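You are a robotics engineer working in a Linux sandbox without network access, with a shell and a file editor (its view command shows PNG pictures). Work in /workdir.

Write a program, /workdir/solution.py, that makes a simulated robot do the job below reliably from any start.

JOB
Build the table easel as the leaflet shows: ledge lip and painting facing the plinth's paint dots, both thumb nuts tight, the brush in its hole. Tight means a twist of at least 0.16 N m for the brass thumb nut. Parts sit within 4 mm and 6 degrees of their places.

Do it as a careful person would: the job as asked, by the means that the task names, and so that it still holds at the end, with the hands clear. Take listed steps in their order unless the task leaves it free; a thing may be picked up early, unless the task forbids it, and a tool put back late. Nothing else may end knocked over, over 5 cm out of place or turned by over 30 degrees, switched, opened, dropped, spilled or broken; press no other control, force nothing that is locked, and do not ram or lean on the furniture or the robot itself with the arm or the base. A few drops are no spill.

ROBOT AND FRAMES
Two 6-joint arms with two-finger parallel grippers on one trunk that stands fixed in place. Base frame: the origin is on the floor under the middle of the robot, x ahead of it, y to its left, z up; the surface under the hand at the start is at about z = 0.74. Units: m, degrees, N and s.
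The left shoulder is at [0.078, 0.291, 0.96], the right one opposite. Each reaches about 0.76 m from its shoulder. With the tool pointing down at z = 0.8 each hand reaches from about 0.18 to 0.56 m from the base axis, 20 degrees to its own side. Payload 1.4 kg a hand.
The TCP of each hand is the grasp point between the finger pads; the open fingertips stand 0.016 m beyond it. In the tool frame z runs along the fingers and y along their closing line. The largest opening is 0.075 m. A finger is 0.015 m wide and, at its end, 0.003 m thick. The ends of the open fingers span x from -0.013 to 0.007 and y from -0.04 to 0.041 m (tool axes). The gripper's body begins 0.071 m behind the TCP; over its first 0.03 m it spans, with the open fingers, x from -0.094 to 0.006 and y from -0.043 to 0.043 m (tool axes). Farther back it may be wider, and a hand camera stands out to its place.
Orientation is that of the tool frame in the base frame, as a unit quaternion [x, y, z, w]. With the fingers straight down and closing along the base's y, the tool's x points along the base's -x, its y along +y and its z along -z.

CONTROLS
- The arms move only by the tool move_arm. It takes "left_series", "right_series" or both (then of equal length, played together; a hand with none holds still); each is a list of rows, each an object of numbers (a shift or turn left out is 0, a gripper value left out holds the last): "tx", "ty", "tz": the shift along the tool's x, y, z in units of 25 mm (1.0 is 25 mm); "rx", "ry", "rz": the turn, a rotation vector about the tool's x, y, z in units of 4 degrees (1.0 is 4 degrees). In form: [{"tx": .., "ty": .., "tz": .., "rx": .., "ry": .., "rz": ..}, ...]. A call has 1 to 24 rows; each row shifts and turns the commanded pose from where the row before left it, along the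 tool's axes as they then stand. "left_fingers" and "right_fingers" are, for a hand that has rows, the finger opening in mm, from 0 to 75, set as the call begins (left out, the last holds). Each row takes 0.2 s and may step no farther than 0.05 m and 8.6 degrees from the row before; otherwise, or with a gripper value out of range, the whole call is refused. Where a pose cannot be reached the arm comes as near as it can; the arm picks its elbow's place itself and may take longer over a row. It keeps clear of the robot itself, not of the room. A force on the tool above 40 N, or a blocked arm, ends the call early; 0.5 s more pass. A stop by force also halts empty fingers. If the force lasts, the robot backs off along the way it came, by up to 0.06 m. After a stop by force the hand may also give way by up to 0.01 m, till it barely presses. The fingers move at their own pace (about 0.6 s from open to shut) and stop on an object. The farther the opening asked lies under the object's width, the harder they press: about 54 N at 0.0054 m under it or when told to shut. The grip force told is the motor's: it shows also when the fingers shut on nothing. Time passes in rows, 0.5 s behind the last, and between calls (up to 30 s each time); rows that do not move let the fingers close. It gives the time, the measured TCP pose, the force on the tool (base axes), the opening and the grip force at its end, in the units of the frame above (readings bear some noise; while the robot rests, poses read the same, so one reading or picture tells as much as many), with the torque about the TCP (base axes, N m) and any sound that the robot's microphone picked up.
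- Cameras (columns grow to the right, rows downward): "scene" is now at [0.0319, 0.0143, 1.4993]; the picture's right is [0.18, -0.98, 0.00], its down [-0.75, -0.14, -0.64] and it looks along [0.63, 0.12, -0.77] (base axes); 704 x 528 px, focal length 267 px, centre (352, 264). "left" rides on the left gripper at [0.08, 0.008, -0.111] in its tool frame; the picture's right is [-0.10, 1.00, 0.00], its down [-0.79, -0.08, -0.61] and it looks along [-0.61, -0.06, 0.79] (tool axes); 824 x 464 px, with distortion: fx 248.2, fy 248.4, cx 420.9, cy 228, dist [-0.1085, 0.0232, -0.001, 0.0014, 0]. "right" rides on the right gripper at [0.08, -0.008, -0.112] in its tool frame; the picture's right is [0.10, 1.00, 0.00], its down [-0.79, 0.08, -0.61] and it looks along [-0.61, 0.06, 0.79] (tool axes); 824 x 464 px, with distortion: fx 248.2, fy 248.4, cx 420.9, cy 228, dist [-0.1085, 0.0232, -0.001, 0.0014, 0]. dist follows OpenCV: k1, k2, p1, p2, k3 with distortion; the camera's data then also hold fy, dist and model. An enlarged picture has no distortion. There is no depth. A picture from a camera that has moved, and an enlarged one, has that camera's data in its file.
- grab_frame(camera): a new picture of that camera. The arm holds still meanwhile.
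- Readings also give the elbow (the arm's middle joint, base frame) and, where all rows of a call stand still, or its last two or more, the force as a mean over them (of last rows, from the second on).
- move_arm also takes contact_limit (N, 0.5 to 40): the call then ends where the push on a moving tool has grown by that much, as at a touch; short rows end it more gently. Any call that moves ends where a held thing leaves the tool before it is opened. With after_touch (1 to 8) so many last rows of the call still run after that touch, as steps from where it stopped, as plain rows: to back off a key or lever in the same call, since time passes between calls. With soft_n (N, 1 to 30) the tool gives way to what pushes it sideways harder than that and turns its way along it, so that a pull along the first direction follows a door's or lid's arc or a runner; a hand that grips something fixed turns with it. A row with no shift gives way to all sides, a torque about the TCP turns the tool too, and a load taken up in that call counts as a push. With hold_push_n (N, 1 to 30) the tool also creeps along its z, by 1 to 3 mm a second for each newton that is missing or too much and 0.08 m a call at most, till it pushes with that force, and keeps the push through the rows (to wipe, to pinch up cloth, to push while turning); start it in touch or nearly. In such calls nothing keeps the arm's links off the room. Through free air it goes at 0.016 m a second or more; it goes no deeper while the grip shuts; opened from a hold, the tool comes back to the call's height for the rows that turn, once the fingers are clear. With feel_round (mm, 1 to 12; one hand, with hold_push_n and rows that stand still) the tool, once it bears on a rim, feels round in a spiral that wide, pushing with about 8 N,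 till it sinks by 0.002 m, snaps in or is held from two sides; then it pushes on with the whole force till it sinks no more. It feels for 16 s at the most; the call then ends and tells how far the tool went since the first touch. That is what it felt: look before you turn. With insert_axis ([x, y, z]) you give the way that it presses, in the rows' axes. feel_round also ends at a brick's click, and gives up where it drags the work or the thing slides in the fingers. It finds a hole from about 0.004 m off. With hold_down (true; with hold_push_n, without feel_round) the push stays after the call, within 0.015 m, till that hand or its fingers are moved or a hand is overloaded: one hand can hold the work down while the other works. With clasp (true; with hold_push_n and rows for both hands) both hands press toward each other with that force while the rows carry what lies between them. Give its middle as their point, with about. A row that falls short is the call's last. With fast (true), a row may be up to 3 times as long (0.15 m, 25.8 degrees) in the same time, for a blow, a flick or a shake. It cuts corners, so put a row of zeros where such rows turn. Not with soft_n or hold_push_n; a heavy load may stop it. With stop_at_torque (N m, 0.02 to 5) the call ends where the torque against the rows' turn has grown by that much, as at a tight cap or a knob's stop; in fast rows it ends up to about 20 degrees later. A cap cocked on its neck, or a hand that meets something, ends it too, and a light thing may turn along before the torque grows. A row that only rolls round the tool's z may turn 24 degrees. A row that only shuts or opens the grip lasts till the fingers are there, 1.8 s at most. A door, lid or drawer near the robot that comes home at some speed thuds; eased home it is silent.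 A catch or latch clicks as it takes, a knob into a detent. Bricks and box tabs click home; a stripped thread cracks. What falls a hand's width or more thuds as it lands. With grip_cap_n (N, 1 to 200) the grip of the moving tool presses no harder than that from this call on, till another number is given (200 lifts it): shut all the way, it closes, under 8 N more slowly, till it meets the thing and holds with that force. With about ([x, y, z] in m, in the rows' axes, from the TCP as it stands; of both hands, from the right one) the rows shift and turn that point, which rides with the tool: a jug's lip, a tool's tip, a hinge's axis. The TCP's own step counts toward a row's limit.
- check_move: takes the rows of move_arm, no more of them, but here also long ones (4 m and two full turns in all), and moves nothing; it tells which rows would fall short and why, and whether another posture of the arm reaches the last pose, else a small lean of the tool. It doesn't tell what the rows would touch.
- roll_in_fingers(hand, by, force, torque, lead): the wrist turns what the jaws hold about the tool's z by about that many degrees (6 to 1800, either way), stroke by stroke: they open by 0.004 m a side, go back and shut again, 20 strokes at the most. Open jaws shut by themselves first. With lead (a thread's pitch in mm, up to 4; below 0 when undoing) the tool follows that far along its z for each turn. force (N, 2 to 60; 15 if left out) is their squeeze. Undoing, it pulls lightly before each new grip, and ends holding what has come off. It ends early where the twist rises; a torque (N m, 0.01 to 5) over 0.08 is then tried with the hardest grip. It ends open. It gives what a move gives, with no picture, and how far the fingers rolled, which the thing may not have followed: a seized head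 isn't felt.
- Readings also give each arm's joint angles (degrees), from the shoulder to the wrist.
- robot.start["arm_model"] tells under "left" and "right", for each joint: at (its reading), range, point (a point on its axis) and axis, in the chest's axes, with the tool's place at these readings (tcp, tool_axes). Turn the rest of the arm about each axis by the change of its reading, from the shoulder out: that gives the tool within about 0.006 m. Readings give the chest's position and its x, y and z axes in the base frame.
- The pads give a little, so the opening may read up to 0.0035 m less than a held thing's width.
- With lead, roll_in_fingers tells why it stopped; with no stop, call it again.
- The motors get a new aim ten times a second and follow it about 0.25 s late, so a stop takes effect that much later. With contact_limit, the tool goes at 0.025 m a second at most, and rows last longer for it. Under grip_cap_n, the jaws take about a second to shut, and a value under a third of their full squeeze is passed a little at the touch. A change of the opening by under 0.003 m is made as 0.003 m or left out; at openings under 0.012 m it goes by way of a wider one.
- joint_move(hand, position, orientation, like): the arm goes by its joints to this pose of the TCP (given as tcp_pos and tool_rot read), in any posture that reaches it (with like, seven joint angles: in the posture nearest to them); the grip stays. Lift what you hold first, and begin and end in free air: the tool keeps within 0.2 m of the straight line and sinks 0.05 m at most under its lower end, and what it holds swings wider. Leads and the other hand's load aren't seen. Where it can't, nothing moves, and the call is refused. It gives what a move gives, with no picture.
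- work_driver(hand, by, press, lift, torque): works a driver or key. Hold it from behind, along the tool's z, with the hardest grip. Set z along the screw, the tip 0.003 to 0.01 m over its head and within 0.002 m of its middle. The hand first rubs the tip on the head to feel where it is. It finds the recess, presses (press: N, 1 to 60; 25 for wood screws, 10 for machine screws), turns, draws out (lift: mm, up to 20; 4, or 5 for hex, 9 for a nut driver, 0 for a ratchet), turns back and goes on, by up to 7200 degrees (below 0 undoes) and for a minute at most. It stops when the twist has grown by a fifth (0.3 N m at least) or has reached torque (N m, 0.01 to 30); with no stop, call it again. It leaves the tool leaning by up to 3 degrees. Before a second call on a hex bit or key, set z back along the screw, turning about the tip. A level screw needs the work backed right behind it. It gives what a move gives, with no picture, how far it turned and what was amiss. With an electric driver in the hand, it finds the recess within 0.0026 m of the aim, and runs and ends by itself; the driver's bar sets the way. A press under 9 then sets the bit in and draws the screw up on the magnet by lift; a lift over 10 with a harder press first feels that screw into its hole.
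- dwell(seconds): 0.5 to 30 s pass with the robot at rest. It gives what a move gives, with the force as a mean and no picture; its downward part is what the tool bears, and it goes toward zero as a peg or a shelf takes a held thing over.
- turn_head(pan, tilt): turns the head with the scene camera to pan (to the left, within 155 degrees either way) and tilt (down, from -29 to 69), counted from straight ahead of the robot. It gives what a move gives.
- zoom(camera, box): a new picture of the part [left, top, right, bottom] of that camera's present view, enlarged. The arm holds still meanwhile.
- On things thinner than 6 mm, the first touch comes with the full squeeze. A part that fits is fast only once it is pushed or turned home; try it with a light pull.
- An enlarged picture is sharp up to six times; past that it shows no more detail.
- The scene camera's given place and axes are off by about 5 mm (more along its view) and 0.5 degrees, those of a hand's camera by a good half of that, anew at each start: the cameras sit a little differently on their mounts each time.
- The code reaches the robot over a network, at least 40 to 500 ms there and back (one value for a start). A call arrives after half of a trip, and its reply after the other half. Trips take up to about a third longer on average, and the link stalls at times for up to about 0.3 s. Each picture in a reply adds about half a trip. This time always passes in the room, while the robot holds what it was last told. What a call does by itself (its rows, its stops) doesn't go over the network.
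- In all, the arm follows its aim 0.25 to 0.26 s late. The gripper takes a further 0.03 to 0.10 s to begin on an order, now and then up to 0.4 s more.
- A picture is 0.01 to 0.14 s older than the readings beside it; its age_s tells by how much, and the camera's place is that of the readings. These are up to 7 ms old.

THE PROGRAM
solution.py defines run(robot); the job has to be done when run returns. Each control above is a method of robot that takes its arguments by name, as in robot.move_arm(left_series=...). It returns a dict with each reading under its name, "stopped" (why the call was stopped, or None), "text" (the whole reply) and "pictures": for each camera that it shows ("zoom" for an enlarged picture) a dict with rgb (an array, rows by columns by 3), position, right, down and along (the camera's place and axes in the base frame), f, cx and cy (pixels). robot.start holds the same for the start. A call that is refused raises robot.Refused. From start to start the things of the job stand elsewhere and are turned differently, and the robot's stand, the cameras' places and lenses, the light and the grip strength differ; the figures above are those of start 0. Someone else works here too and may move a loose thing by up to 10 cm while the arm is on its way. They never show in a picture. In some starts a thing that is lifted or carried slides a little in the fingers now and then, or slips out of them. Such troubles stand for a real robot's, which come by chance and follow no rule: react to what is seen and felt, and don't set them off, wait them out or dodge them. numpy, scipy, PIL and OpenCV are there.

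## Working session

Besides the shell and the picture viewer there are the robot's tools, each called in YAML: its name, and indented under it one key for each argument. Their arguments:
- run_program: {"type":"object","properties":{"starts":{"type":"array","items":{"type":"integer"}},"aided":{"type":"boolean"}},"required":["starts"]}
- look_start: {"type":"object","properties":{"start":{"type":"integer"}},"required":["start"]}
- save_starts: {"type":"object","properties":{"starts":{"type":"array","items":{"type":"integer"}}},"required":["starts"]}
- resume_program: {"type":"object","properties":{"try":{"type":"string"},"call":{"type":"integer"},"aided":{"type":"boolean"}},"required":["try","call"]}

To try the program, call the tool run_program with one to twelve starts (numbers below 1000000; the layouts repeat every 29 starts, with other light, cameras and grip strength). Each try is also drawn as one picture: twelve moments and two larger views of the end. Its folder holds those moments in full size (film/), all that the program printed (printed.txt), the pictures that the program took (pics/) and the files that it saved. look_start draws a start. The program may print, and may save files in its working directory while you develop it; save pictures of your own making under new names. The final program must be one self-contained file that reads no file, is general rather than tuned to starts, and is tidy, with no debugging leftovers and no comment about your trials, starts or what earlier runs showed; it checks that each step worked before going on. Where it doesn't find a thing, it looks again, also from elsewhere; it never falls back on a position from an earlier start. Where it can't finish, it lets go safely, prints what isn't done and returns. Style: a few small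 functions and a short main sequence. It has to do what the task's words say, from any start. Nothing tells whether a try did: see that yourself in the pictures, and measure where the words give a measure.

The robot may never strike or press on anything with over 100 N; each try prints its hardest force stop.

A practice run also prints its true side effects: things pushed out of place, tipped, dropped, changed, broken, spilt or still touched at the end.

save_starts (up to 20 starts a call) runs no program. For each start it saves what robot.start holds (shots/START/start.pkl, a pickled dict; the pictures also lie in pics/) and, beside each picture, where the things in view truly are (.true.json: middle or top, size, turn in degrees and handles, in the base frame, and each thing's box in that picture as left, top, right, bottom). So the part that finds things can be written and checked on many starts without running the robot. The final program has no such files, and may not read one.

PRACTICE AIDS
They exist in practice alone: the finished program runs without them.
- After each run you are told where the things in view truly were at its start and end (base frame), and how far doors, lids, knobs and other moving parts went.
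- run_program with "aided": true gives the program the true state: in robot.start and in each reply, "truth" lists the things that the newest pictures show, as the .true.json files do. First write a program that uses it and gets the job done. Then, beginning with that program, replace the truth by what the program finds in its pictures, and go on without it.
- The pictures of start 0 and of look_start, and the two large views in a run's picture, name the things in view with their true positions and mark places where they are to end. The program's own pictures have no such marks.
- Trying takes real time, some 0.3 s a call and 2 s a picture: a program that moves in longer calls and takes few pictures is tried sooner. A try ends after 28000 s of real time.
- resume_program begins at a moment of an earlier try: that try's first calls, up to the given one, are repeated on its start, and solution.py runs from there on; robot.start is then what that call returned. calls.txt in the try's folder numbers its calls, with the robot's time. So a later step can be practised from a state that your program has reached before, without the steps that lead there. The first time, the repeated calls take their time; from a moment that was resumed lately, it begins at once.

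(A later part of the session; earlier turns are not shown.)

```bash
cd /workdir; cat src/c_vision.py src/d_world.py
```

```text
# ---------------------------------------------------------------- pictures

def ramp(value, low, high):
    return np.clip((value - low) / (high - low), 0, 1)


def colour_maps(rgb):
    """How well each pixel agrees with each of the COLOURS."""
    r, g, b = np.moveaxis(np.log(cv2.GaussianBlur(rgb.astype(np.float32), (0, 0), 0.7) + 6), -1, 0)
    bright = np.exp(np.maximum(r, g))
    warm, yellow = r - g, g - b
    glare = 0.6 * ramp(np.exp(r), 245, 255)
    brass = ramp(yellow, 0.4, 0.7) * ramp(warm, -0.15, -0.05) * ramp(warm, 0.5, 0.38) * ramp(bright, 30, 55)
    return [ramp(bright, 105, 55),
            np.maximum(glare, ramp(r - b, 0.02, 0.12) * ramp(warm, -0.08, -0.02) * ramp(warm, 0.4, 0.3)
                       * ramp(yellow, 0.8, 0.55) * ramp(bright, 55, 85)),
            ramp(warm, 0.14, 0.22) * ramp(warm, 0.8, 0.6) * ramp(yellow - warm, 0.15, 0.02) * ramp(bright, 20, 35),
            brass, np.maximum(glare, brass),
            ramp(warm, -0.3, -0.5) * ramp(yellow, 0.2, 0.4),
            ramp(warm, 0.5, 0.8) * ramp(yellow, 0.5, 0.3) * ramp(bright, 45, 70),
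            ramp(yellow, 0.05, -0.02) * ramp(abs(warm), 0.18, 0.1) * ramp(bright, 45, 70) * ramp(bright, 250, 230)]


class Lens:
    """Where points in a camera's frame fall in its picture."""

    def __init__(self, picture):
        self.focal = np.array([picture['f'], picture.get('fy', picture['f'])])
        self.centre, self.size = np.array([picture['cx'], picture['cy']]), np.array(picture['rgb'].shape[1::-1])
        self.distortion = picture.get('dist')

    def pixels(self, points):
        depth = np.maximum(points[..., 2], 1)
        x, y = points[..., 0] / depth, points[..., 1] / depth
        if self.distortion is not None:
            k1, k2, p1, p2 = self.distortion[:4]
            r = x * x + y * y
            gain = 1 + k1 * r + k2 * r * r
            x, y = x * gain + 2 * p1 * x * y + p2 * (r + 2 * x * x), y * gain + p1 * (r + 2 * y * y) + 2 * p2 * x * y
        return np.stack([x, y], -1) * self.focal + self.centre

    def holds(self, pixels, border=3):
        return ((pixels > border) & (pixels < self.size - 1 - border)).all(-1)

    def box(self, points):
        """A part of the picture that holds the points and shows them no finer than the shapes are modelled."""
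        pixels, scale = np.clip(self.pixels(points), 0, self.size), self.focal[0] / np.median(abs(points[:, 2]))
        low, high = pixels.min(0) - 8 - 10 * scale, pixels.max(0) + 8 + 10 * scale
        half = self.size / 2 * np.clip(max(*(high - low) / self.size, scale / 2.4), 1 / 6, 1)
        middle = np.clip((low + high) / 2, half, self.size - half)
        return np.r_[middle - half, middle + half].round().astype(int).tolist()


class View(Lens):
    """A picture, prepared for matching shapes against it. Poses here are in the camera's frame."""

    def __init__(self, picture, camera):
        super().__init__(picture)
        self.camera, rgb = camera, np.ascontiguousarray(picture['rgb'])
        self.lab = cv2.GaussianBlur(cv2.cvtColor(rgb, cv2.COLOR_RGB2LAB).astype(np.float32), (0, 0), 0.7)
        gx, gy = (cv2.Sobel(self.lab, -1, i, 1 - i, scale=1 / 8) for i in (1, 0))
        xx, yy, xy = (np.einsum('ijk,ijk->ij', a, b) for a, b in ((gx, gx), (gy, gy), (gx, gy)))
        strength = xx + yy + 6 ** 2
        self.burnt = cv2.erode(np.uint8(rgb.min(-1) > 235), np.ones((3, 3), np.uint8))
        self.maps = [np.dstack([(yy - xx) / strength, -2 * xy / strength, *colour_maps(rgb)])]
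        for _ in range(5):
            self.maps.append(cv2.pyrDown(self.maps[-1]) * np.float32([1.5] * 2 + [1] * len(COLOURS)))

    def sample(self, pixels, channel, blur=0):
        maps = self.maps[blur]
        x, y = (np.clip(pixels[..., i] / 2 ** blur + 0.5, 0, maps.shape[1 - i] - 1).astype(int) for i in (0, 1))
        return maps[y, x, channel] * self.holds(pixels, 0)

    def overexposed(self, points):
        x, y = np.clip(self.pixels(points) + 0.5, 0, self.size - 1).astype(int).T
        return self.burnt[y, x] > 0

    def unevenness(self, points):
        x, y = np.clip(self.pixels(points) + 0.5, 0, self.size - 1).astype(int).T
        return np.log(self.lab[y, x, 0] + 25).std()

    def outline(self, edges, T):
        """Where the edge points fall, and which way the edges run there."""
        pixels = self.pixels(apply(T, edges[:, 0]))
        along = self.pixels(apply(T, edges[:, 0] + 0.1 * edges[:, 1])) - pixels
        return pixels, along / (norm(along, axis=-1, keepdims=True) + 1e-9)

    def colour_score(self, spots, colours, T, blur=0):
        seen, score = facing(spots[:, 0], spots[:, 1], T), 0
        found = self.sample(self.pixels(apply(T, spots[:, 0])), colours + 2, blur) * seen
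        for colour in set(colours):
            own = colours == colour
            score = score + found[..., own].sum(-1) / (seen[..., own].sum(-1) + 0.1) / len(set(colours))
        return score

    def edge_score(self, edges, T, blur):
        (pixels, along), seen = self.outline(edges, T), showing(edges, T)
        x, y = along[..., 0], along[..., 1]
        agreement = self.sample(pixels, 0, blur) * (x * x - y * y) + self.sample(pixels, 1, blur) * 2 * x * y
        return (agreement * seen).sum(-1) / (seen.sum(-1) + 1)

    def misses(self, edges, T, window):
        """How far each edge point lies off the nearest edge in the picture; how a twist or a swelling changes that."""
        pixels, along = self.outline(edges, T)
        across, steps = along[:, ::-1] * [1, -1], np.arange(-window - 1, window + 1.1, 0.5)
        swollen = edges[:, 0] + 0.01 * (edges[:, 2] + edges[:, 3]) * ((edges[:, 2] * edges[:, 3]).sum(1) < 0.9999)[:, None]
        nudged = self.pixels(np.vstack([apply(T @ twist(np.eye(6) * 0.01), edges[:, 0]), [apply(T, swollen)]]))
        slopes = ((nudged - pixels) * across).sum(-1).T / 0.01
        profile = 0
        for side in (-1, 0, 1):
            grid = np.float32((pixels + side * along)[:, None] + steps[:, None] * across[:, None])
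            profile = profile + cv2.remap(self.lab, grid, None, cv2.INTER_CUBIC, borderMode=cv2.BORDER_REPLICATE) / 3
        contrast = norm(profile[:, 2:] - profile[:, :-2], axis=-1)
        before, here, after, steps = contrast[:, :-2], contrast[:, 1:-1], contrast[:, 2:], steps[2:-2]
        merit = here ** 0.5 * (here >= before) * (here > after) * (here > 2.5) / (1 + (steps / window) ** 2)
        best = np.arange(len(edges)), merit.argmax(1)
        peak = steps[best[1]] + 0.25 * (before - after)[best] / ((before - 2 * here + after)[best] - 1e-6)
        return np.where(merit[best] > 0, peak, 99), slopes


def facing(points, normals, T):
    eye = inv(T)[..., :3, 3]
    return eye @ normals.T > (points * normals).sum(-1)


def showing(edges, T):
    """Edges that show: creases on a face toward the camera, and the outline of round bodies."""
    one, other = (facing(edges[:, 0], edges[:, i], T) for i in (2, 3))
    bend = (edges[:, 2] * edges[:, 3]).sum(-1)
    return (one ^ other) | one & other & ((bend < 0.8) | (bend > 0.9999))


def fit(view, shape, T, spread, in_sight):
    """Fits the shape near T. Gives its pose, that pose's covariance and a score from 0 to 1."""
    def visible(T):
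        edges = shape.edges[showing(shape.edges, T)]
        return some(edges[in_sight(T, edges[:, 0])], 400)

    edges, middle, cloud = visible(T), np.zeros(6), spread
    if len(edges) < 15:
        return T, spread, 0
    slopes = view.misses(edges, T, 1)[1][:, :6]
    spots = some(np.flatnonzero(in_sight(T, shape.spots[:, 0])), 60)
    edges = some(shape.edges[in_sight(T, shape.edges[:, 0], False)], 600)
    edges = some(edges[showing(edges, T @ twist(rng.multivariate_normal(middle, spread, 8))).any(0)], 130)
    for _ in range(14):
        width = np.sqrt(np.mean((slopes @ cloud * slopes).sum(1)))
        if width < 0.8:
            break
        blur, tries = int(np.clip(np.log2(width) - 0.3, 0, 5)), rng.multivariate_normal(middle, cloud, 200)
        poses = T @ twist(tries)
        scores = view.edge_score(edges, poses, blur) - 0.004 * (tries @ inv(spread) * tries).sum(1)
        scores += 0.5 * view.colour_score(shape.spots[spots], shape.spot_colours[spots], poses, max(blur - 1, 0))
        best = tries[np.argsort(-scores)[:16]]
        middle, cloud = best[:8].mean(0), 0.35 * cloud + 0.65 * np.cov(best.T)
    swelling = np.diag([0] * 6 + [np.hypot(0.1, 0.3 * T[2, 3] / view.focal[0]) ** -2])
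    start, T, prior = T, T @ twist(middle), np.pad(inv(spread) / 4, (0, 1)) + swelling
    for window in (4, 3, 2, 1.5):
        edges = visible(T) if window > 2 else edges
        if len(edges) < 15:
            return T, spread, 0
        (misses, slopes), step, back = view.misses(edges, T, window), np.zeros(7), np.r_[untwist(inv(T) @ start), 0]
        for _ in range(4):
            weights = min(2, 100 / len(edges)) / (1 + ((misses - slopes @ step) / (window / 3)) ** 2) ** 2
            information = slopes.T * weights @ slopes
            step = np.linalg.solve(information + prior, slopes.T @ (weights * misses) + prior @ back)
        T = T @ twist(step[:6])
    hits, features = abs(misses - slopes @ step) < 0.8, edges[:, 4, 0].astype(int)
    due = np.where(hits | ~view.overexposed(apply(T, edges[:, 0])), 1, 0.1)
    expected = inv(np.linalg.cholesky(slopes.T * due @ slopes + 20 * prior))
    weakest = np.linalg.eigvalsh(expected @ (slopes.T * hits @ slopes + 20 * prior) @ expected.T)[0]
    share = np.average(hits, weights=due * np.bincount(features)[features] ** -0.5)
    return T, inv(information + swelling + 1e-5 * np.eye(7))[:6, :6], (2 * share + weakest) / 3


# ---------------------------------------------------------------- what is where

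class Belief:
    """The small errors of every pose and calibration, estimated together as in a Kalman filter."""

    def __init__(self):
        self.x, self.P, self.table_front = np.zeros(0), np.zeros((0, 0)), 100.0

    def claim(self, count):
        self.x, self.P = np.pad(self.x, (0, count)), np.pad(self.P, (0, count))
        return np.arange(len(self.x) - count, len(self.x))

    def fade(self, slots, keep, covariance):
        self.x[slots] *= keep
        self.P[slots] *= keep
        self.P[:, slots] *= keep
        self.P[np.ix_(slots, slots)] += covariance

    def predict(self, camera, thing):
        """The thing's pose in the camera, and how it depends on the errors."""
        states = self.x + np.eye(len(self.x) + 1, len(self.x), -1) * 1e-3
        poses = inv(camera.pose(states)) @ thing.pose(states)
        return poses[0], untwist(inv(poses[0]) @ poses[1:]).T / 1e-3

    def update(self, camera, thing, seen, noise, fixed):
        """Takes in a sighting, unless it is too unlikely. The fixed errors stay as they are."""
        start = self.x.copy()
        for _ in range(3):
            expected, H = self.predict(camera, thing)
            surprise = untwist(inv(expected) @ seen) + H @ (self.x - start)
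            weight = inv(H @ self.P @ H.T + noise)
            gain = self.P @ H.T @ weight
            gain[fixed] = 0
            self.x = start + gain @ surprise
        if surprise @ weight @ surprise > 45:
            self.x = start
            return False
        rest = np.eye(len(start)) - gain @ H
        self.P = rest @ self.P @ rest.T + gain @ noise @ gain.T
        return True


belief = Belief()


def spread(sigma, axes=UP):
    """The covariance of a twist in the given axes, from its deviations along their parent's axes."""
    back = np.kron(np.eye(2), axes[:3, :3].T)
    return back * np.square(sigma) @ back.T


class Thing:
    """A part or a camera. It stands on the table or rides on a parent: an arm or the plinth."""

    def __init__(self, kind):
        self.kind, self.shape, self.slots = kind, SHAPES.get(kind), belief.claim(6)
        self.base, self.parent, self.seat, self.known = shift(450, 100, TABLE), None, None, False

    def own(self, state=None):
        return self.base @ twist((belief.x if state is None else state)[..., self.slots])

    def pose(self, state=None):
        return self.parent.pose(state) @ self.own(state) if self.parent else self.own(state)

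    def put(self, T, sigma, parent=None):
        self.parent, self.base, self.known = parent, inv(parent.pose()) @ T if parent else T, True
        belief.fade(self.slots, 0, spread(sigma, self.base))
        return self

    def lose(self):
        self.put(self.pose(), np.zeros(6))
        self.known, self.seat = False, None

    def loosen(self, sigma):
        belief.fade(self.slots, 1, spread(sigma, self.base))


def sight_test(view, camera, shape, bodies):
    """A test of whether points of the shape are in the picture and clear of the bodies (shapes with poses)."""
    camera = camera.pose()

    def in_sight(T, points, own=True):
        clear = view.holds(view.pixels(apply(T, points))) & (apply(T, points)[:, 2] > 10)
        for other, place, grow in [(shape, camera @ T, -0.3)] * own + bodies:
            there = inv(place) @ camera
            clear[clear] = ~other.hides(there[:3, 3], apply(there @ T, points[clear]), grow)
        return clear
    return in_sight


def guesses(view, shape, rest, centre, reach, bodies):
    """Likely poses, with scores, of a shape that lies as in rest but anywhere within reach of centre."""
    to_camera, radius = inv(view.camera.pose()), norm(shape.high - shape.low) / 2
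    spots, colours = apply(rest, shape.spots[:, 0]), shape.spot_colours
    upward = np.flatnonzero(shape.spots[:, 1] @ rest[2, :3] > -0.5)
    tops = upward[shape.spots[upward, 1] @ rest[2, :3] > min(0.7, (shape.spots[:, 1] @ rest[2, :3]).max() - 0.1)]
    main, key = np.bincount(colours[tops]).argmax(), colours[tops].min()
    keys = upward[colours[upward] == key]
    keys = keys[spots[keys, 2] > np.sort(spots[keys, 2])[-6:][0] - 1]
    grid = np.stack(np.meshgrid(*[np.arange(-reach, reach, 2.0) + c for c in centre[:2]], spots[keys, 2].mean()), -1)
    grid = grid[grid[..., 0] > belief.table_front]
    grid = grid[view.sample(view.pixels(apply(to_camera, grid)), key + 2) > 0.3]
    around = view.pixels(apply(to_camera, grid[:, None] + level(circle(0, 0, 12 if key != main else 7, 8), 0)))
    edgy = np.hypot(view.sample(around, 0, 1), view.sample(around, 1, 1)).max(1) > 0.4
    grid = rng.permutation(grid[edgy & (view.sample(around, main + 2).mean(1) > 0.25)])[:3000]
    grid = grid[sight_test(view, view.camera, shape, bodies)(to_camera, grid, False)]
    if not len(grid):
        return []
    count = min(len(grid) * int(radius / 2), 20000)
    poses = (shift(*np.resize(grid, (count, 3)).T[:2]) @ turn('z', rng.uniform(0, 360, count))
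             @ shift(*-spots[rng.choice(keys, count)].T[:2]) @ rest)
    edges = shape.edges[(shape.edges[:, 2:4] @ rest[2, :3]).max(1) > -0.5]
    edges = some(edges[showing(edges, to_camera @ some(poses, 6)).any(0)], 48)
    chosen = np.concatenate([some(upward[colours[upward] == c], 12) for c in set(colours[upward])])
    coarse = np.log2(view.focal[0] / np.median(apply(to_camera, grid)[:, 2]) * min(radius / 6, 6))
    for stage, step in enumerate((9, 4.5, 2, 0)):
        blur = int(np.clip(coarse - 0.6 * stage + 0.5, 0, 5))
        scores = view.colour_score(shape.spots[chosen], colours[chosen], to_camera @ poses, max(blur - 2, 0))
        poses, scores = (a[np.argsort(-scores)[:1500]] for a in (poses, scores))
        scores = 0.5 * scores + view.edge_score(edges, to_camera @ poses, blur) - taken(view, shape, poses, bodies)
        order = np.argsort(-scores)
        cells = np.c_[poses[order, :2, 3] / max(8, radius / 4), poses[order, :2, :2].reshape(-1, 4) * 2].round()
        best = order[np.sort(np.unique(cells, axis=0, return_index=True)[1])[:20 - 5 * stage]]
        if not step:
            return list(zip(scores[best], poses[best]))
        poses = np.repeat(poses[best], 60, 0)
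        jitter = rng.normal(0, step, (len(poses), 4)) * [1, 1, 0.5, min(60 / radius, 2)] * rng.random((len(poses), 1))
        poses[:, :3, :3] = (turn('z', jitter[:, 3]) @ poses)[:, :3, :3]
        poses[:, :3, 3] += jitter[:, :3]


def taken(view, shape, poses, bodies):
    """Whether what the picture shows at each pose belongs to a part that is known already."""
    eye, filled = view.camera.pose()[:3, 3], np.zeros(len(poses), bool)
    for other, T, _ in bodies:
        near = norm(poses[:, :3, 3] - T[:3, 3], axis=1) < norm(other.high) + 40
        if other in PART_SHAPES and near.any():
            points = apply(poses[near], 0.7 * some(shape.edges, 9)[:, 0]).reshape(-1, 3)
            points += 30 * (points - eye) / norm(points - eye, axis=1, keepdims=True)
            covered = other.hides(apply(inv(T), eye[None])[0], apply(inv(T), points), 1)
            filled[near] |= covered.reshape(-1, 9).mean(1) > 0.7
    return filled


def sighting(view, thing, T, covariance, bodies):
    """Fits the thing near T, a pose in the camera. Gives a score from 0 to 1, the pose and its noise."""
    shape, in_sight = thing.shape, sight_test(view, view.camera, thing.shape, bodies)
    seen, noise, score = fit(view, shape, T, covariance, in_sight)
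    shown = in_sight(seen, shape.spots[:, 0]) & facing(shape.spots[:, 0], shape.spots[:, 1], seen)
    if shown.sum() > 3:
        score = 0.75 * score + 0.25 * view.colour_score(shape.spots[shown], shape.spot_colours[shown], seen)
    for patch in shape.plain:
        shown, eye = patch[in_sight(seen, patch)], inv(seen)[:3, 3]
        if len(shown) > 15 and eye @ patch.mean(0) > 0.5 * norm(eye) * norm(patch.mean(0)):
            score -= 0.3 * ramp(view.unevenness(apply(seen, shown)), 0.25, 0.45)
    size = norm(shape.high - shape.low)
    ray = np.r_[inv(seen)[:3, 3], 0, 0, 0] * (0.002 + 0.1 / size)
    return score, seen, noise + np.outer(ray, ray) + spread([0.1] * 3 + [0.03 + 12 / size] * 3)


def heading_of(T, rest):
    """By how much the rest is turned about the vertical to match T."""
    if lean(rest) % 180 < 1:
        return yaw(T @ inv(rest))
    return np.degrees(np.arctan2(T[1, 2], T[0, 2]) - np.arctan2(rest[1, 2], rest[0, 2]))


def grounded(shape, T, eye, bodies):
    """The pose T, moved along the line of sight till the shape rests on the table or on what stands there."""
    below = [(other, P) for other, P, _ in bodies if other in SHAPES.values()]
    if shape is SHAPES['plinth'] or not any(other in BOARDS for other, _ in below):
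        return T
    low, high = np.sort(apply(T, shape.corners)[:, 2])[[0, -1]]
    levels = TABLE + np.arange(0, 9 if high - low > 80 else 47, 2)
    poses = shift(*np.outer(T[:3, 3] - eye, (levels - low) / (T[2, 3] - eye[2]))) @ T
    middle, half = (shape.high + shape.low) / 2, (shape.high - shape.low) / 2
    soles = apply(poses, middle + (some(shape.points, 150) - middle) * np.maximum(1 - 9 / half, 0))
    soles[..., 2] = levels[:, None] + 1
    free = np.all([other.distance(apply(inv(P), soles)).min(1) > 0 for other, P in below], 0)
    return poses[free.argmax() if free.any() else -1]


def search(thing, views, centre, reach, bodies, enough=0.55):
    """Looks for the thing within reach of centre, and puts it where it matches best. Gives the score."""
    def laid(T, view, rest):
        T = shift(*T[:3, 3]) @ turn('z', heading_of(T, rest)) @ shift(*-rest[:3, 3]) @ rest
        eye = view.camera.pose()[:3, 3]
        return grounded(shape, shift(*(T[:3, 3] - eye) * (rest[2, 3] - T[2, 3]) / (T[2, 3] - eye[2])) @ T, eye, bodies)

    def match(T, view, rest):
        camera, T = view.camera.pose(), laid(T, view, rest)
        depth = 0.012 * np.r_[(inv(T) @ camera)[:3, 3], 0, 0, 0]
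        doubt = spread([4, 4, 4, tip, tip, 3], T) + np.outer(depth, depth)
        score, seen, noise = sighting(view, thing, inv(camera) @ T, doubt, bodies)
        edges = shape.edges[showing(shape.edges, seen)]
        shown = sight_test(view, view.camera, shape, bodies)(seen, edges[:, 0], False).mean()
        whole = view.holds(view.pixels(apply(seen, edges[:, 0]))).all()
        score *= min(1, 0.6 + 0.6 * shown) * (0.8 + 0.2 * whole) * ~taken(view, shape, camera @ seen[None], bodies)[0]
        return score, camera @ seen, view, rest, noise

    shape, (drop, tip) = thing.shape, WOBBLE.get(thing.kind, (5, 5))
    rests = [shift(z=TABLE + height) @ way for way, height in RESTS[thing.kind]]
    found = [(*guess, view, rest) for view in views for rest in rests
             for guess in guesses(view, shape, rest, centre, reach, bodies)]
    matches = [match(*guess[1:]) for guess in sorted(found, key=lambda guess: -guess[0])[:4 + 2 * len(rests)]]
    if not matches:
        return 0
    _, T, view, rest, _ = max(matches, key=lambda m: m[0])
    matches += [match(T @ twin, view, rest) for twin in TWINS.get(thing.kind, [])]
    score, T, view, rest, noise = max(matches, key=lambda m: m[0])
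    if score > enough:
        spin = 0 if thing.kind in ROUND and lean(rest) < 1 else 10
        thing.put(laid(T, view, rest), [30, 30, drop, tip, tip, spin])
        belief.update(view.camera, thing, inv(view.camera.pose()) @ T, noise, view.camera.slots)
    return score


ON_SIDE = turn('x', 90)
RESTS = {'plinth': [(UP, 26)], 'canvas': [(UP, 58)], 'brush': [(ON_SIDE, 8), (UP, 75.5)], 'ledge': [(UP, 24)],
         'clamp bar': [(UP, 24)], 'rail': [(UP, 21)], 'upright': [(ON_SIDE, 24)], 'spacer': [(UP, 16), (ON_SIDE, 19)],
         'nut': [(UP, 10), (turn('x', 50), 14), (ON_SIDE, 16)]}
WOBBLE = {'plinth': (0.01, 0.01), 'canvas': (1, 1), 'brush': (2, 1), 'spacer': (4, 10), 'nut': (4, 12), 'upright': (2, 0.7)}
TWINS = {'upright': [shift(z=-26) @ turn('y', 180), UP], 'ledge': [turn('z', 180), shift(-21) @ turn('z', 180)]}
ROUND, BOARDS = ('nut', 'brush'), [SHAPES['bar board'], SHAPES['upright board']]
SUPPORTS = BOARDS + [SHAPES['room'], SHAPES['plinth']]
PART_SHAPES = [SHAPES[kind] for kind in RESTS if kind != 'plinth']
```

```bash
cd /workdir; cat src/e_arm.py src/f_plan.py
```

```text
# ---------------------------------------------------------------- arms

LIMITS = np.array([[-148, -88, 2, -88, 2, -118], [80, 118, 175, 88, 178, 118]], float)  # the first keeps off the trunk
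UPPER_ARM, FOREARM, WRIST, HAND = 264.0, np.array([-60.0, 0, 245]), 74.0, np.array([44, 0, 166.4])
STIFFNESS = np.array([80, 80, 80, 10, 10, 10]) * 1000 * np.radians(1) ** 2
LAG = np.array([0.35, 0.65, 0.6, 0.6, 0.3, 0.35])  # how far friction holds a moving joint behind its aim
ROW_UNITS = np.array([25] * 3 + [4] * 3)
WRIST_SHIFT = np.array([[4.2, 0, -0.77], [0, 2.9, 0], [0, -0.77, 0]])  # what the arm makes up for a degree's wrist error


def frames(side, q):
    """Upper arm, forearm, wrist and tool at joint angles q, seen from the shoulder."""
    upper = turn('z', side * q[..., 0]) @ shift(20) @ turn('y', q[..., 1])
    fore = upper @ shift(z=UPPER_ARM) @ turn('y', q[..., 2])
    wrist = fore @ shift(*FOREARM) @ turn('y', q[..., 3])
    hand = wrist @ shift(z=WRIST) @ turn('x', side * (q[..., 4] - 90)) @ turn('z', side * q[..., 5])
    return [upper, fore, wrist, hand @ shift(*HAND)]


def joint_angles(side, T):
    """The joint angles for tool poses T, seen from the shoulder. Out of reach, the elbow's angle is too small."""
    x, y, z = np.moveaxis(T[..., :3, 3] - T[..., :3, :3] @ HAND, -1, 0)
    azimuth, fore, bend = np.arctan2(y, x), norm(FOREARM), np.arctan2(-FOREARM[0], FOREARM[2])
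    M = turn('z', -np.degrees(azimuth)) @ T
    pitch = np.arctan2(M[..., 0, 2], M[..., 2, 2]) % (2 * np.pi)
    r, z = np.hypot(x, y) - 20 - WRIST * np.sin(pitch), z - WRIST * np.cos(pitch)
    stretch = (r * r + z * z - UPPER_ARM ** 2 - fore ** 2) / (2 * UPPER_ARM * fore)
    elbow = np.arccos(np.clip(stretch, -1, 1))
    shoulder = np.arctan2(r, z) - np.arctan2(fore * np.sin(elbow), UPPER_ARM + fore * np.cos(elbow))
    swing, roll = -np.arcsin(np.clip(M[..., 1, 2], -1, 1)), np.arctan2(M[..., 1, 0], M[..., 1, 1])
    return np.degrees(np.stack([side * azimuth, shoulder, elbow + bend, pitch - shoulder - elbow - bend,
                                side * swing + np.pi / 2, side * roll], -1))


def margin(q):
    """How many degrees the joints keep from their ends, and the arm from being stretched out or folded up."""
    elbow = np.minimum(q[..., 2] - 28, 158 - q[..., 2] - 0.45 * q[..., 3])
    return np.minimum(np.minimum(q - LIMITS[0], LIMITS[1] - q).min(-1), elbow)


def weight_on_joints(q):
    upper, fore, hand = np.moveaxis(np.sin(np.radians(np.cumsum(q[..., 1:4], -1) - [0, 14, 0])), -1, 0)
    wrist = hand * (0.08 + 0.065 * np.sin(np.radians(q[..., 4])))
    return np.stack([0 * wrist, wrist + 0.45 * fore + 0.87 * upper, wrist + 0.45 * fore, wrist, 0 * wrist, 0 * wrist], -1)


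def joint_response(side, q):
    """How many degrees the joints turn for each mm that the tool is shifted, damped near the stretched arm."""
    upper, fore, wrist, tool = frames(side, q)
    hinges = np.stack([upper * 0 + UP, upper, fore, wrist] + [tool @ shift(*-HAND)] * 2, -3)
    axes = np.stack([side * hinges[..., 0, :3, 2], upper[..., :3, 1], fore[..., :3, 1], wrist[..., :3, 1],
                     side * wrist[..., :3, 0], side * tool[..., :3, 2]], -2)
    moves = np.concatenate([np.cross(axes, tool[..., None, :3, 3] - hinges[..., :3, 3]) / 1000, axes], -1)
    return np.degrees(np.linalg.solve(moves @ np.swapaxes(moves, -1, -2) + 0.018 ** 2 * np.eye(6), moves[..., :3])) / 1000


def camera_pose(picture):
    axes = np.transpose([picture['right'], picture['down'], picture['along']])
    return pose(np.multiply(picture['position'], 1000), Rotation.from_matrix(axes))


class Arm:
    """An arm whose true pose differs from its readings by errors that the belief learns."""

    def __init__(self, robot, name):
        self.robot, self.name, self.side = robot, name, 1 if name == 'right' else -1
        self.shoulder, self.slots = shift(60, -300 * self.side, 960), belief.claim(24)
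        self.reply, self.held, self.opening = robot.start, None, 75
        self.droop = self.free_droop = np.zeros(6)
        self.aim = self.reading()
        self.q = joint_angles(self.side, self.aim)
        self.mount = inv(self.shoulder @ self.aim) @ camera_pose(robot.start['pictures'][name])
        self.camera = Thing(name)
        self.forget()

    def forget(self):
        shoulder, joints, sag, offset, passing = [2] * 3 + [0.6] * 3, [0.4] * 3 + [4, 2, 2.5], [0.7] * 3, [2] * 3, [0.12] * 6
        belief.fade(self.slots, 0, np.diag(np.square(shoulder + joints + sag + offset + passing)))
        self.camera.put(self.pose() @ self.mount, [2.5, 2.5, 4, 0.3, 0.3, 0.3], self)

    def reading(self):
        place, quaternion = self.reply[self.name + '_tcp_pos'], self.reply[self.name + '_tool_rot']
        return inv(self.shoulder) @ pose(np.multiply(place, 1000), Rotation.from_quat(quaternion))

    def width(self):
        return self.reply[self.name + '_width'] * 1000

    def torque(self):
        """The twist about the vertical with which the tool is held back when it turns clockwise."""
        return self.reply[self.name + '_moment'][2]

    def _errors(self, q, state=None):
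        """The shoulder's true pose, the errors of the joints, and the shift of the tool that is part of them."""
        e = (belief.x if state is None else state)[..., self.slots]
        sag = weight_on_joints(q) * e[..., [12, 12, 13, 14, 14, 14]]
        offset = e[..., 9:12] @ WRIST_SHIFT * [1, self.side, 1] + e[..., 15:18]
        bent = (joint_response(self.side, q) @ offset[..., None])[..., 0]
        return self.shoulder @ twist(e[..., :6]), e[..., 6:12] + e[..., 18:] + sag + bent, offset

    def links(self, q, state=None):
        shoulder, offsets, _ = self._errors(q, state)
        return [shoulder @ T for T in frames(self.side, q + offsets)]

    def pose(self, state=None):
        return self.links(self.q, state)[-1]

    def solve(self, T):
        """The joint readings at which the tool truly stands at T, and their margin."""
        shoulder, _, offset = self._errors(self.q)
        wanted, back = np.reshape(inv(shoulder) @ T, (-1, 4, 4)), shift(*-offset)
        plain = joint_angles(self.side, back @ wanted)
        q = plain - belief.x[self.slots[6:12]]
        room, left = margin(q), np.flatnonzero(margin(q) > -12)
        for _ in range(8):
            true = q[left] + self._errors(q[left])[1]
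            got = frames(self.side, true)[-1]
            miss = norm((got - wanted[left])[:, :3] * [100, 100, 100, 1], axis=(1, 2))
            room[left] = np.minimum(np.minimum(margin(q[left]), margin(true)), 30 - 20 * miss)
            q[left] += np.clip(plain[left] - joint_angles(self.side, back @ got), -8, 8)
            left = left[(miss > 0.3) & (margin(q[left]) > -8)]
            if not len(left):
                break
        return q.reshape(T.shape[:-2] + (6,)), room.reshape(T.shape[:-2])

    def bodies(self, q, opening=None):
        """The arm's shapes with their poses at joint readings q, without what it holds."""
        opening = self.opening if opening is None else opening
        return list(zip(LINKS + [hand_shape(round(opening))], self.links(q)))

    def note(self, reply):
        self.reply = reply
        q = joint_angles(self.side, self.reading())
        keep = np.exp(-norm(q - self.q) / 40)
        belief.fade(self.slots[18:], keep, np.eye(6) * 0.12 ** 2 * (1 - keep ** 2))
        self.q = q

    def call(self, aim, rows, **options):
        self.note(self.robot.move_arm(**{self.name + '_series': rows}, **options))
        stop = self.reply['stopped']
        if not stop and norm((self.reading() - aim)[:3, 3]) > 15:
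            stop = next((f'is {key[key.index("out of reach"):]}' for key in self.reply if 'out of reach' in key), None)
        self.aim, self.droop = (self.reading(), np.zeros(6)) if stop else (aim, self.droop)
        if stop and 'torque grew' not in stop:
            raise (Trouble if self.reply['stopped'] else NoWay)(f'the {self.name} arm {stop}')

    def bends(self, path):
        """How many degrees the joints' errors change from step to step. They follow at about one degree a row."""
        return abs(np.diff(self._errors(path)[1], axis=0)).max(1)

    def send(self, path, **options):
        """Aims the joints at each entry of path in turn."""
        aims, tools = [self.aim], frames(self.side, path)[-1]
        tools[:, :3, :3] = twist(self.droop)[:3, :3] @ tools[:, :3, :3]
        for aim, bend in zip(shift(*self.droop[:3]) @ tools, self.bends(np.vstack([self.q, path]))):
            move = untwist(inv(aims[-1]) @ aim)
            aims.extend(between(aims[-1], aim, int(max(norm(move[:3]) / 48, norm(move[3:]) / 8.3, bend)) + 1))
        for part in np.array_split(aims[1:], (len(aims) + 22) // 24):
            reached, rows = self.aim, []
            for aim in part:
                row = (untwist(inv(reached) @ aim) / ROW_UNITS).round(2)
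                reached = reached @ twist(row * ROW_UNITS)
                rows.append(dict(zip(('tx', 'ty', 'tz', 'rx', 'ry', 'rz'), row.tolist())))
            self.call(reached, rows, **options)
            if self.reply['stopped']:
                break

    def trace(self, path, force=(0, 0, 0), tip=UP, **options):
        """Goes through the joint angles, aiming ahead by the friction and by the force that the tip is to exert."""
        tips = (frames(self.side, path[:, None] + np.eye(7, 6, -1) * 0.01)[-1] @ tip)[..., :3, 3]
        give = ((tips[:, 1:] - tips[:, :1]) / 0.01 * np.reshape(force, (-1, 1, 3))).sum(-1) / STIFFNESS
        aims = path + give + LAG * np.tanh(np.diff(np.vstack([self.q, path]), axis=0) / 0.08)
        self.send(np.vstack([aims, aims[-1]]), **options)

    def follow(self, corners, step=36, **options):
        """Goes by straight lines in the joints, at most step mm a row, easing in and out."""
        corners = np.vstack([self.q, corners])
        fine = np.vstack([np.linspace(a, b, 200 // len(corners) + 2) for a, b in zip(corners, corners[1:])])
        tools = frames(self.side, fine)[-1]
        moves = untwist(inv(tools[:-1]) @ tools[1:])
        rows = np.max([norm(moves[:, :3], axis=1) / step, norm(moves[:, 3:], axis=1) / 7, self.bends(fine) / 0.85], 0)
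        way = np.r_[0, np.cumsum(rows)]
        pace = np.r_[0.5, np.ones(int(way[-1])), 0.5]
        marks = np.cumsum(pace) / pace.sum() * way[-1]
        self.trace(np.transpose([np.interp(marks, way, joint) for joint in fine.T]), **options)

    def joints(self, poses):
        q, room = self.solve(poses)
        if room.min() < -2:
            raise Trouble(f'out of reach of the {self.name} arm')
        return q

    def line(self, T, step=15, **options):
        """Goes straight to T."""
        self.follow(self.joints(between(self.pose(), T, 8)), step, **options)

    def travel(self, corners, step):
        """Goes through free air, and learns how far the arm comes to rest from its aim."""
        self.follow(corners, step)
        lack = (frames(self.side, corners[-1])[-1] - self.reading())[:3, 3]
        self.droop = self.free_droop = np.r_[self.droop[:3] + 0.4 * lack, 0, 0, 0]

    def settle(self, T, within=0.9, weights=(1, 1, 0.3), tip=UP):
        """Comes down on T afresh till friction leaves the tip, a pose in the tool, close to its place."""
        def miss():
            return norm(((self.pose() - T) @ tip)[:3, 3] * weights)

        before, most = self.droop, np.repeat([7, 1.5], 3)
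        for _ in range(5):
            if miss() < within:
                break
            self.trace(self.joints(shift(z=np.array([5.0, 10, 8, 5, 2, 0])) @ T))
            got = self.pose()
            lack = np.r_[(T - got)[:3, 3], untwist(T @ inv(got))[3:]]
            self.droop = np.clip(self.droop + 0.6 * lack, self.free_droop - most, self.free_droop + most)
            if norm(lack[:3]) > 14 or norm(lack[3:]) > 2.2:
                break
        if miss() > within + 4:  # something is in the way
            self.droop = before

    def relax(self):
        """Stops pushing on whatever the tool touches."""
        self.trace(self.q[None])

    def fingers(self, opening, force=200.0):
        self.call(self.aim, [{}], grip_cap_n=force, **{self.name + '_fingers': float(opening)})
        self.opening = max(opening, self.width())

    def grips(self, width):
        return abs(self.width() - width) < 4


# ---------------------------------------------------------------- planning

def clearance(moving, fixed, enough=20.0):
    """For each of a row of placings, how far the moving bodies keep from the fixed ones."""
    def inside(shape, poses, other):
        middle, radius = (shape.low + shape.high) / 2, norm(shape.high - shape.low) / 2
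        near = np.flatnonzero((gaps > -3) & (other.distance(apply(poses, middle[None])[:, 0]) < radius + enough))
        for rows in np.array_split(near, len(near) // 200 + 1):
            points = apply(poses[rows], shape.points)
            close = ((points > other.low - enough) & (points < other.high + enough)).all(-1)
            np.minimum.at(gaps, rows[np.nonzero(close)[0]], other.distance(points[close]))

    gaps = np.full(len(moving[0][1]), enough)
    for other, T in fixed:
        for shape, poses in moving[::-1]:
            if shape is not LINKS[0] or other is SHAPES['room']:
                inside(shape, inv(T) @ poses, other)
                if other.spacing < 20:
                    inside(other, inv(poses) @ T, shape)
    return gaps


def route(arm, goal, fixed):
    """Corners, in joint angles, of a way to goal on which the arm and what it holds keep clear."""
    def gaps(q):
        bodies = arm.bodies(q)
        if arm.held:
            bodies.append((arm.held.shape, bodies[-1][1] @ inv(arm.pose()) @ arm.held.pose()))
        return clearance(bodies, fixed, 30.0)

    def wanted(q):
        return np.minimum(25, np.minimum(*[gap - 1 + 0.6 * abs(q - end).max(1) for gap, end in zip(at_ends, ends)]))

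    def vias(end, other):
        """The end itself, and free places above it, nearer the robot, and round about."""
        raised, room = arm.solve(shift(*box((0, -70), [0], (25, 60, 110, 170, 240)).T) @ arm.links(end)[-1])
        swung = rng.normal([0, -0.5, -0.2, 0.3, 0, 0], [0.3, 0.4, 0.5, 0.5, 0.3, 0.3], (24, 6))
        swung = end + np.linspace(5, 60, 24)[:, None] * swung + rng.uniform(0, 0.4, (24, 1)) * (other - end)
        q = np.vstack([raised[room > 3], np.clip(swung, LIMITS[0] + [8, 45, 45, 5, 12, 5], LIMITS[1] - 10)])
        return [tuple(joints) for joints in [end, *q[(gaps(q) > wanted(q)) & (margin(q) > 0)]]]

    @functools.cache
    def lack(a, b):
        q = np.linspace(a, b, int(abs(np.subtract(a, b)).max() / 2.5) + 2)
        return max(0, (wanted(q) - gaps(q)).max())

    ends, best = np.array([arm.q, goal]), (14, None)
    at_ends = gaps(ends)
    ways = [(tuple(arm.q), a, b, tuple(goal)) for a, b in itertools.product(vias(*ends), vias(*ends[::-1]))]
    ways.sort(key=lambda way: norm(np.diff(way, axis=0) * [1, 1, 1, 0.7, 0.6, 0.25], axis=1).sum())
    for way in ways:
        legs = (way[:2], way[2:], way[1:3])
        if all(lack(*leg) < best[0] for leg in legs):
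            best = max(lack(*leg) for leg in legs), way
        if best[0] < 0.5 or lack.cache_info().currsize > 250:
            break
    if best[1] is None:
        raise NoWay(f'no free way for the {arm.name} arm')
    return np.array(best[1][1:])


class Grasps:
    """The ways to hold a part: tool poses in its frame, with a cost each. Fingers that are set askew turn the part."""

    def __init__(self, kind, width, points, headings, tilts, skews=(0,), shies=(8,)):
        self.width, self.opening = width, min(75, width + 20)
        rows = list(itertools.product(enumerate(points), headings, tilts, shies))
        held = np.array([shift(*p) @ pointing(heading, tilt)[0] @ shift(z=-shy) for (_, p), heading, tilt, shy in rows])
        cost = np.array([0.3 * rank + abs(tilt) / 90 + (shy - shies[0]) / 3 for (rank, _), _, tilt, shy in rows])
        fits = clearance([(hand_shape(self.opening), held)], [(SHAPES[kind], UP)]) > 4
        self.held, self.skew = np.tile(held[fits], (len(skews), 1, 1)), np.repeat(skews, fits.sum())
        self.taken, self.cost = self.held.copy(), np.tile(cost[fits], len(skews)) + abs(self.skew) / 6
        self.taken[:, :3, :3] = (turn('z', self.skew) @ self.held)[:, :3, :3]
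        if kind == 'spacer':  # either end may count as its top
            steep = lean(self.held) < 140
            self.taken = np.vstack([self.taken, turn('x', 180) @ self.taken[steep]])
            self.held, self.skew, self.cost = (np.concatenate([a, a[steep]]) for a in (self.held, self.skew, self.cost))
        lying = RESTS[kind][0][0]
        lowest = apply(lying @ self.held, hand_shape(width).corners)[..., 2].min(1)
        self.undercut = np.maximum(0, apply(lying, SHAPES[kind].corners)[:, 2].min() - lowest)


ALL_ROUND, SQUARE, ALONG = range(0, 360, 15), range(0, 360, 90), (-90, 90)
OFFSETS = (0, 15, -15, 30, -30)
GRASPS = {
    'upright': Grasps('upright', 16, [(0, 0, z) for z in (20, 35, 0, -20)], SQUARE, range(40, 101, 5), shies=(4, 11)),
    'spacer': Grasps('spacer', 30, [(0, 0, 1), (0, 0, 5)], SQUARE, range(-70, 81, 5), (0, 15, -15, 30, -30)),
    'ledge': Grasps('ledge', 54, [(-10.6, y, 2) for y in OFFSETS], ALONG, range(-40, 51, 5)),
    'clamp bar': Grasps('clamp bar', 32, [(0, y, 1) for y in OFFSETS], ALONG, range(-40, 51, 5), shies=(8, 11)),
    'rail': Grasps('rail', 24, [(0, y, 1) for y in OFFSETS], ALONG, range(-40, 51, 5), shies=(8, 12.5)),
    'canvas': Grasps('canvas', 12, [(0, y, 30) for y in (0, 20, -20, 40, -40)], ALONG, range(-40, 91, 10),
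                     (0, 7, -7, 14, -14, 20, -20)),
    'nut': Grasps('nut', 28, [(0, 0, 2.5)], ALL_ROUND, range(-70, 71, 7), shies=(10, 13)),
    'brush': Grasps('brush', 11, [(0, 0, 10), (0, 0, -10)], ALL_ROUND, range(20, 91, 10), shies=(4, 11.5, 13.5)),
}


def backed_off(T, distance=45.0):
    """Tool poses drawn back and up."""
    way = [0, 0, 1] - T[..., :3, 2]
    return shift(*np.moveaxis(distance * way / norm(way, axis=-1, keepdims=True), -1, 0)) @ T


def strain(arm, stages, opening, fixed, wanted=True, spare=0):
    """The cost of standing at a series of stages, each a row of tool poses: infinite where the arm cannot."""
    solved = [arm.solve(T) for T in stages]
    room = np.min([room for _, room in solved], 0)
    cost = np.where((room > 2 + spare) & wanted, np.maximum(0, 12 - room) ** 2 / 60, np.inf)
    for q, _ in solved:
        left = np.isfinite(cost)
        moving = arm.bodies(q[left], opening)
        for body in fixed * bool(left.any()):
            wish = 5.0 if body[0] in SUPPORTS else 11.0
            gaps = clearance(moving, [body], wish)
            cost[left] += np.where(gaps > 0.5 + spare, 1.7 * (1 - gaps / wish) ** 2, np.inf)
    return cost


def pick_costs(arm, kind, T, fixed):
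    """For each grasp, the cost of taking up or setting down a part that lies at T."""
    grasps = GRASPS[kind]
    tools = T @ grasps.taken
    stages = [tools, backed_off(tools), backed_off(tools, 20), shift(z=35) @ tools]
    return grasps.cost + strain(arm, stages, grasps.opening, fixed)


def place_costs(arm, kind, seat, held, fixed, spare=0):
    """For each tool pose in the part, the best way to lower it to its seat: cost, turn and height of letting go."""
    fitting = FITTINGS[kind]
    tools, back = np.unique(products(fitting.turns, held).round(3) + 0, axis=0, return_inverse=True)
    cost, lowest, going = np.zeros(len(tools)), np.full(len(tools), np.inf), np.ones(len(tools), bool)
    for height in np.linspace(fitting.depth + 15, 0, int(fitting.depth / 12) + 3):
        here = strain(arm, [shift(z=height) @ seat @ tools], GRASPS[kind].width + 10, fixed, going, spare)
        going &= np.isfinite(here)
        cost[going], lowest[going] = np.maximum(cost, here)[going], height
    cost = np.where(lowest <= fitting.slide, cost + lowest / 25 + 3 * (lowest > 78), np.inf)
    back = back.reshape(len(fitting.turns), -1)
    best = cost[back].argmin(0)
    chosen = back[best, np.arange(len(held))]
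    return cost[chosen], fitting.turns[best], lowest[chosen]


class Fitting:
    """How a part goes in, at places and a height on the plinth. Above its seat it comes clear of everything at
    depth, and meets the rims of other things at the heights of the mouths.
    It may be left to slide the last part of the way."""

    def __init__(self, places, height, depth, mouths, slide, symmetry):
        self.seats, self.depth, self.mouths, self.slide = [shift(*p, height) for p in places], depth, mouths, slide
        self.turns = turn('z', np.arange(symmetry) * 360 / symmetry)


POSTS, MIDDLE = [(POST_X, POST_Y), (POST_X, -POST_Y)], [(POST_X, 0)]
FITTINGS = {'upright': Fitting(POSTS, 83, 20, {'plinth': 20}, 0, 4), 'spacer': Fitting(POSTS, 12, 186, {'upright': 160}, 110, 4),
            'ledge': Fitting(MIDDLE, 32, 162, {'upright': 136}, 100, 1), 'canvas': Fitting(MIDDLE, 82, 12, {'ledge': 8}, 0, 1),
            'clamp bar': Fitting(MIDDLE, 135, 58, {'upright': 33, 'canvas': 5}, 0, 2),
            'rail': Fitting(MIDDLE, 165, 26, {'upright': 26}, 0, 2), 'nut': Fitting(POSTS, 185, 9, {'rail': 9}, 0, 24),
            'brush': Fitting([BRUSH_HOLE], 47.5, 20, {'plinth': 20}, 0, 24)}
```

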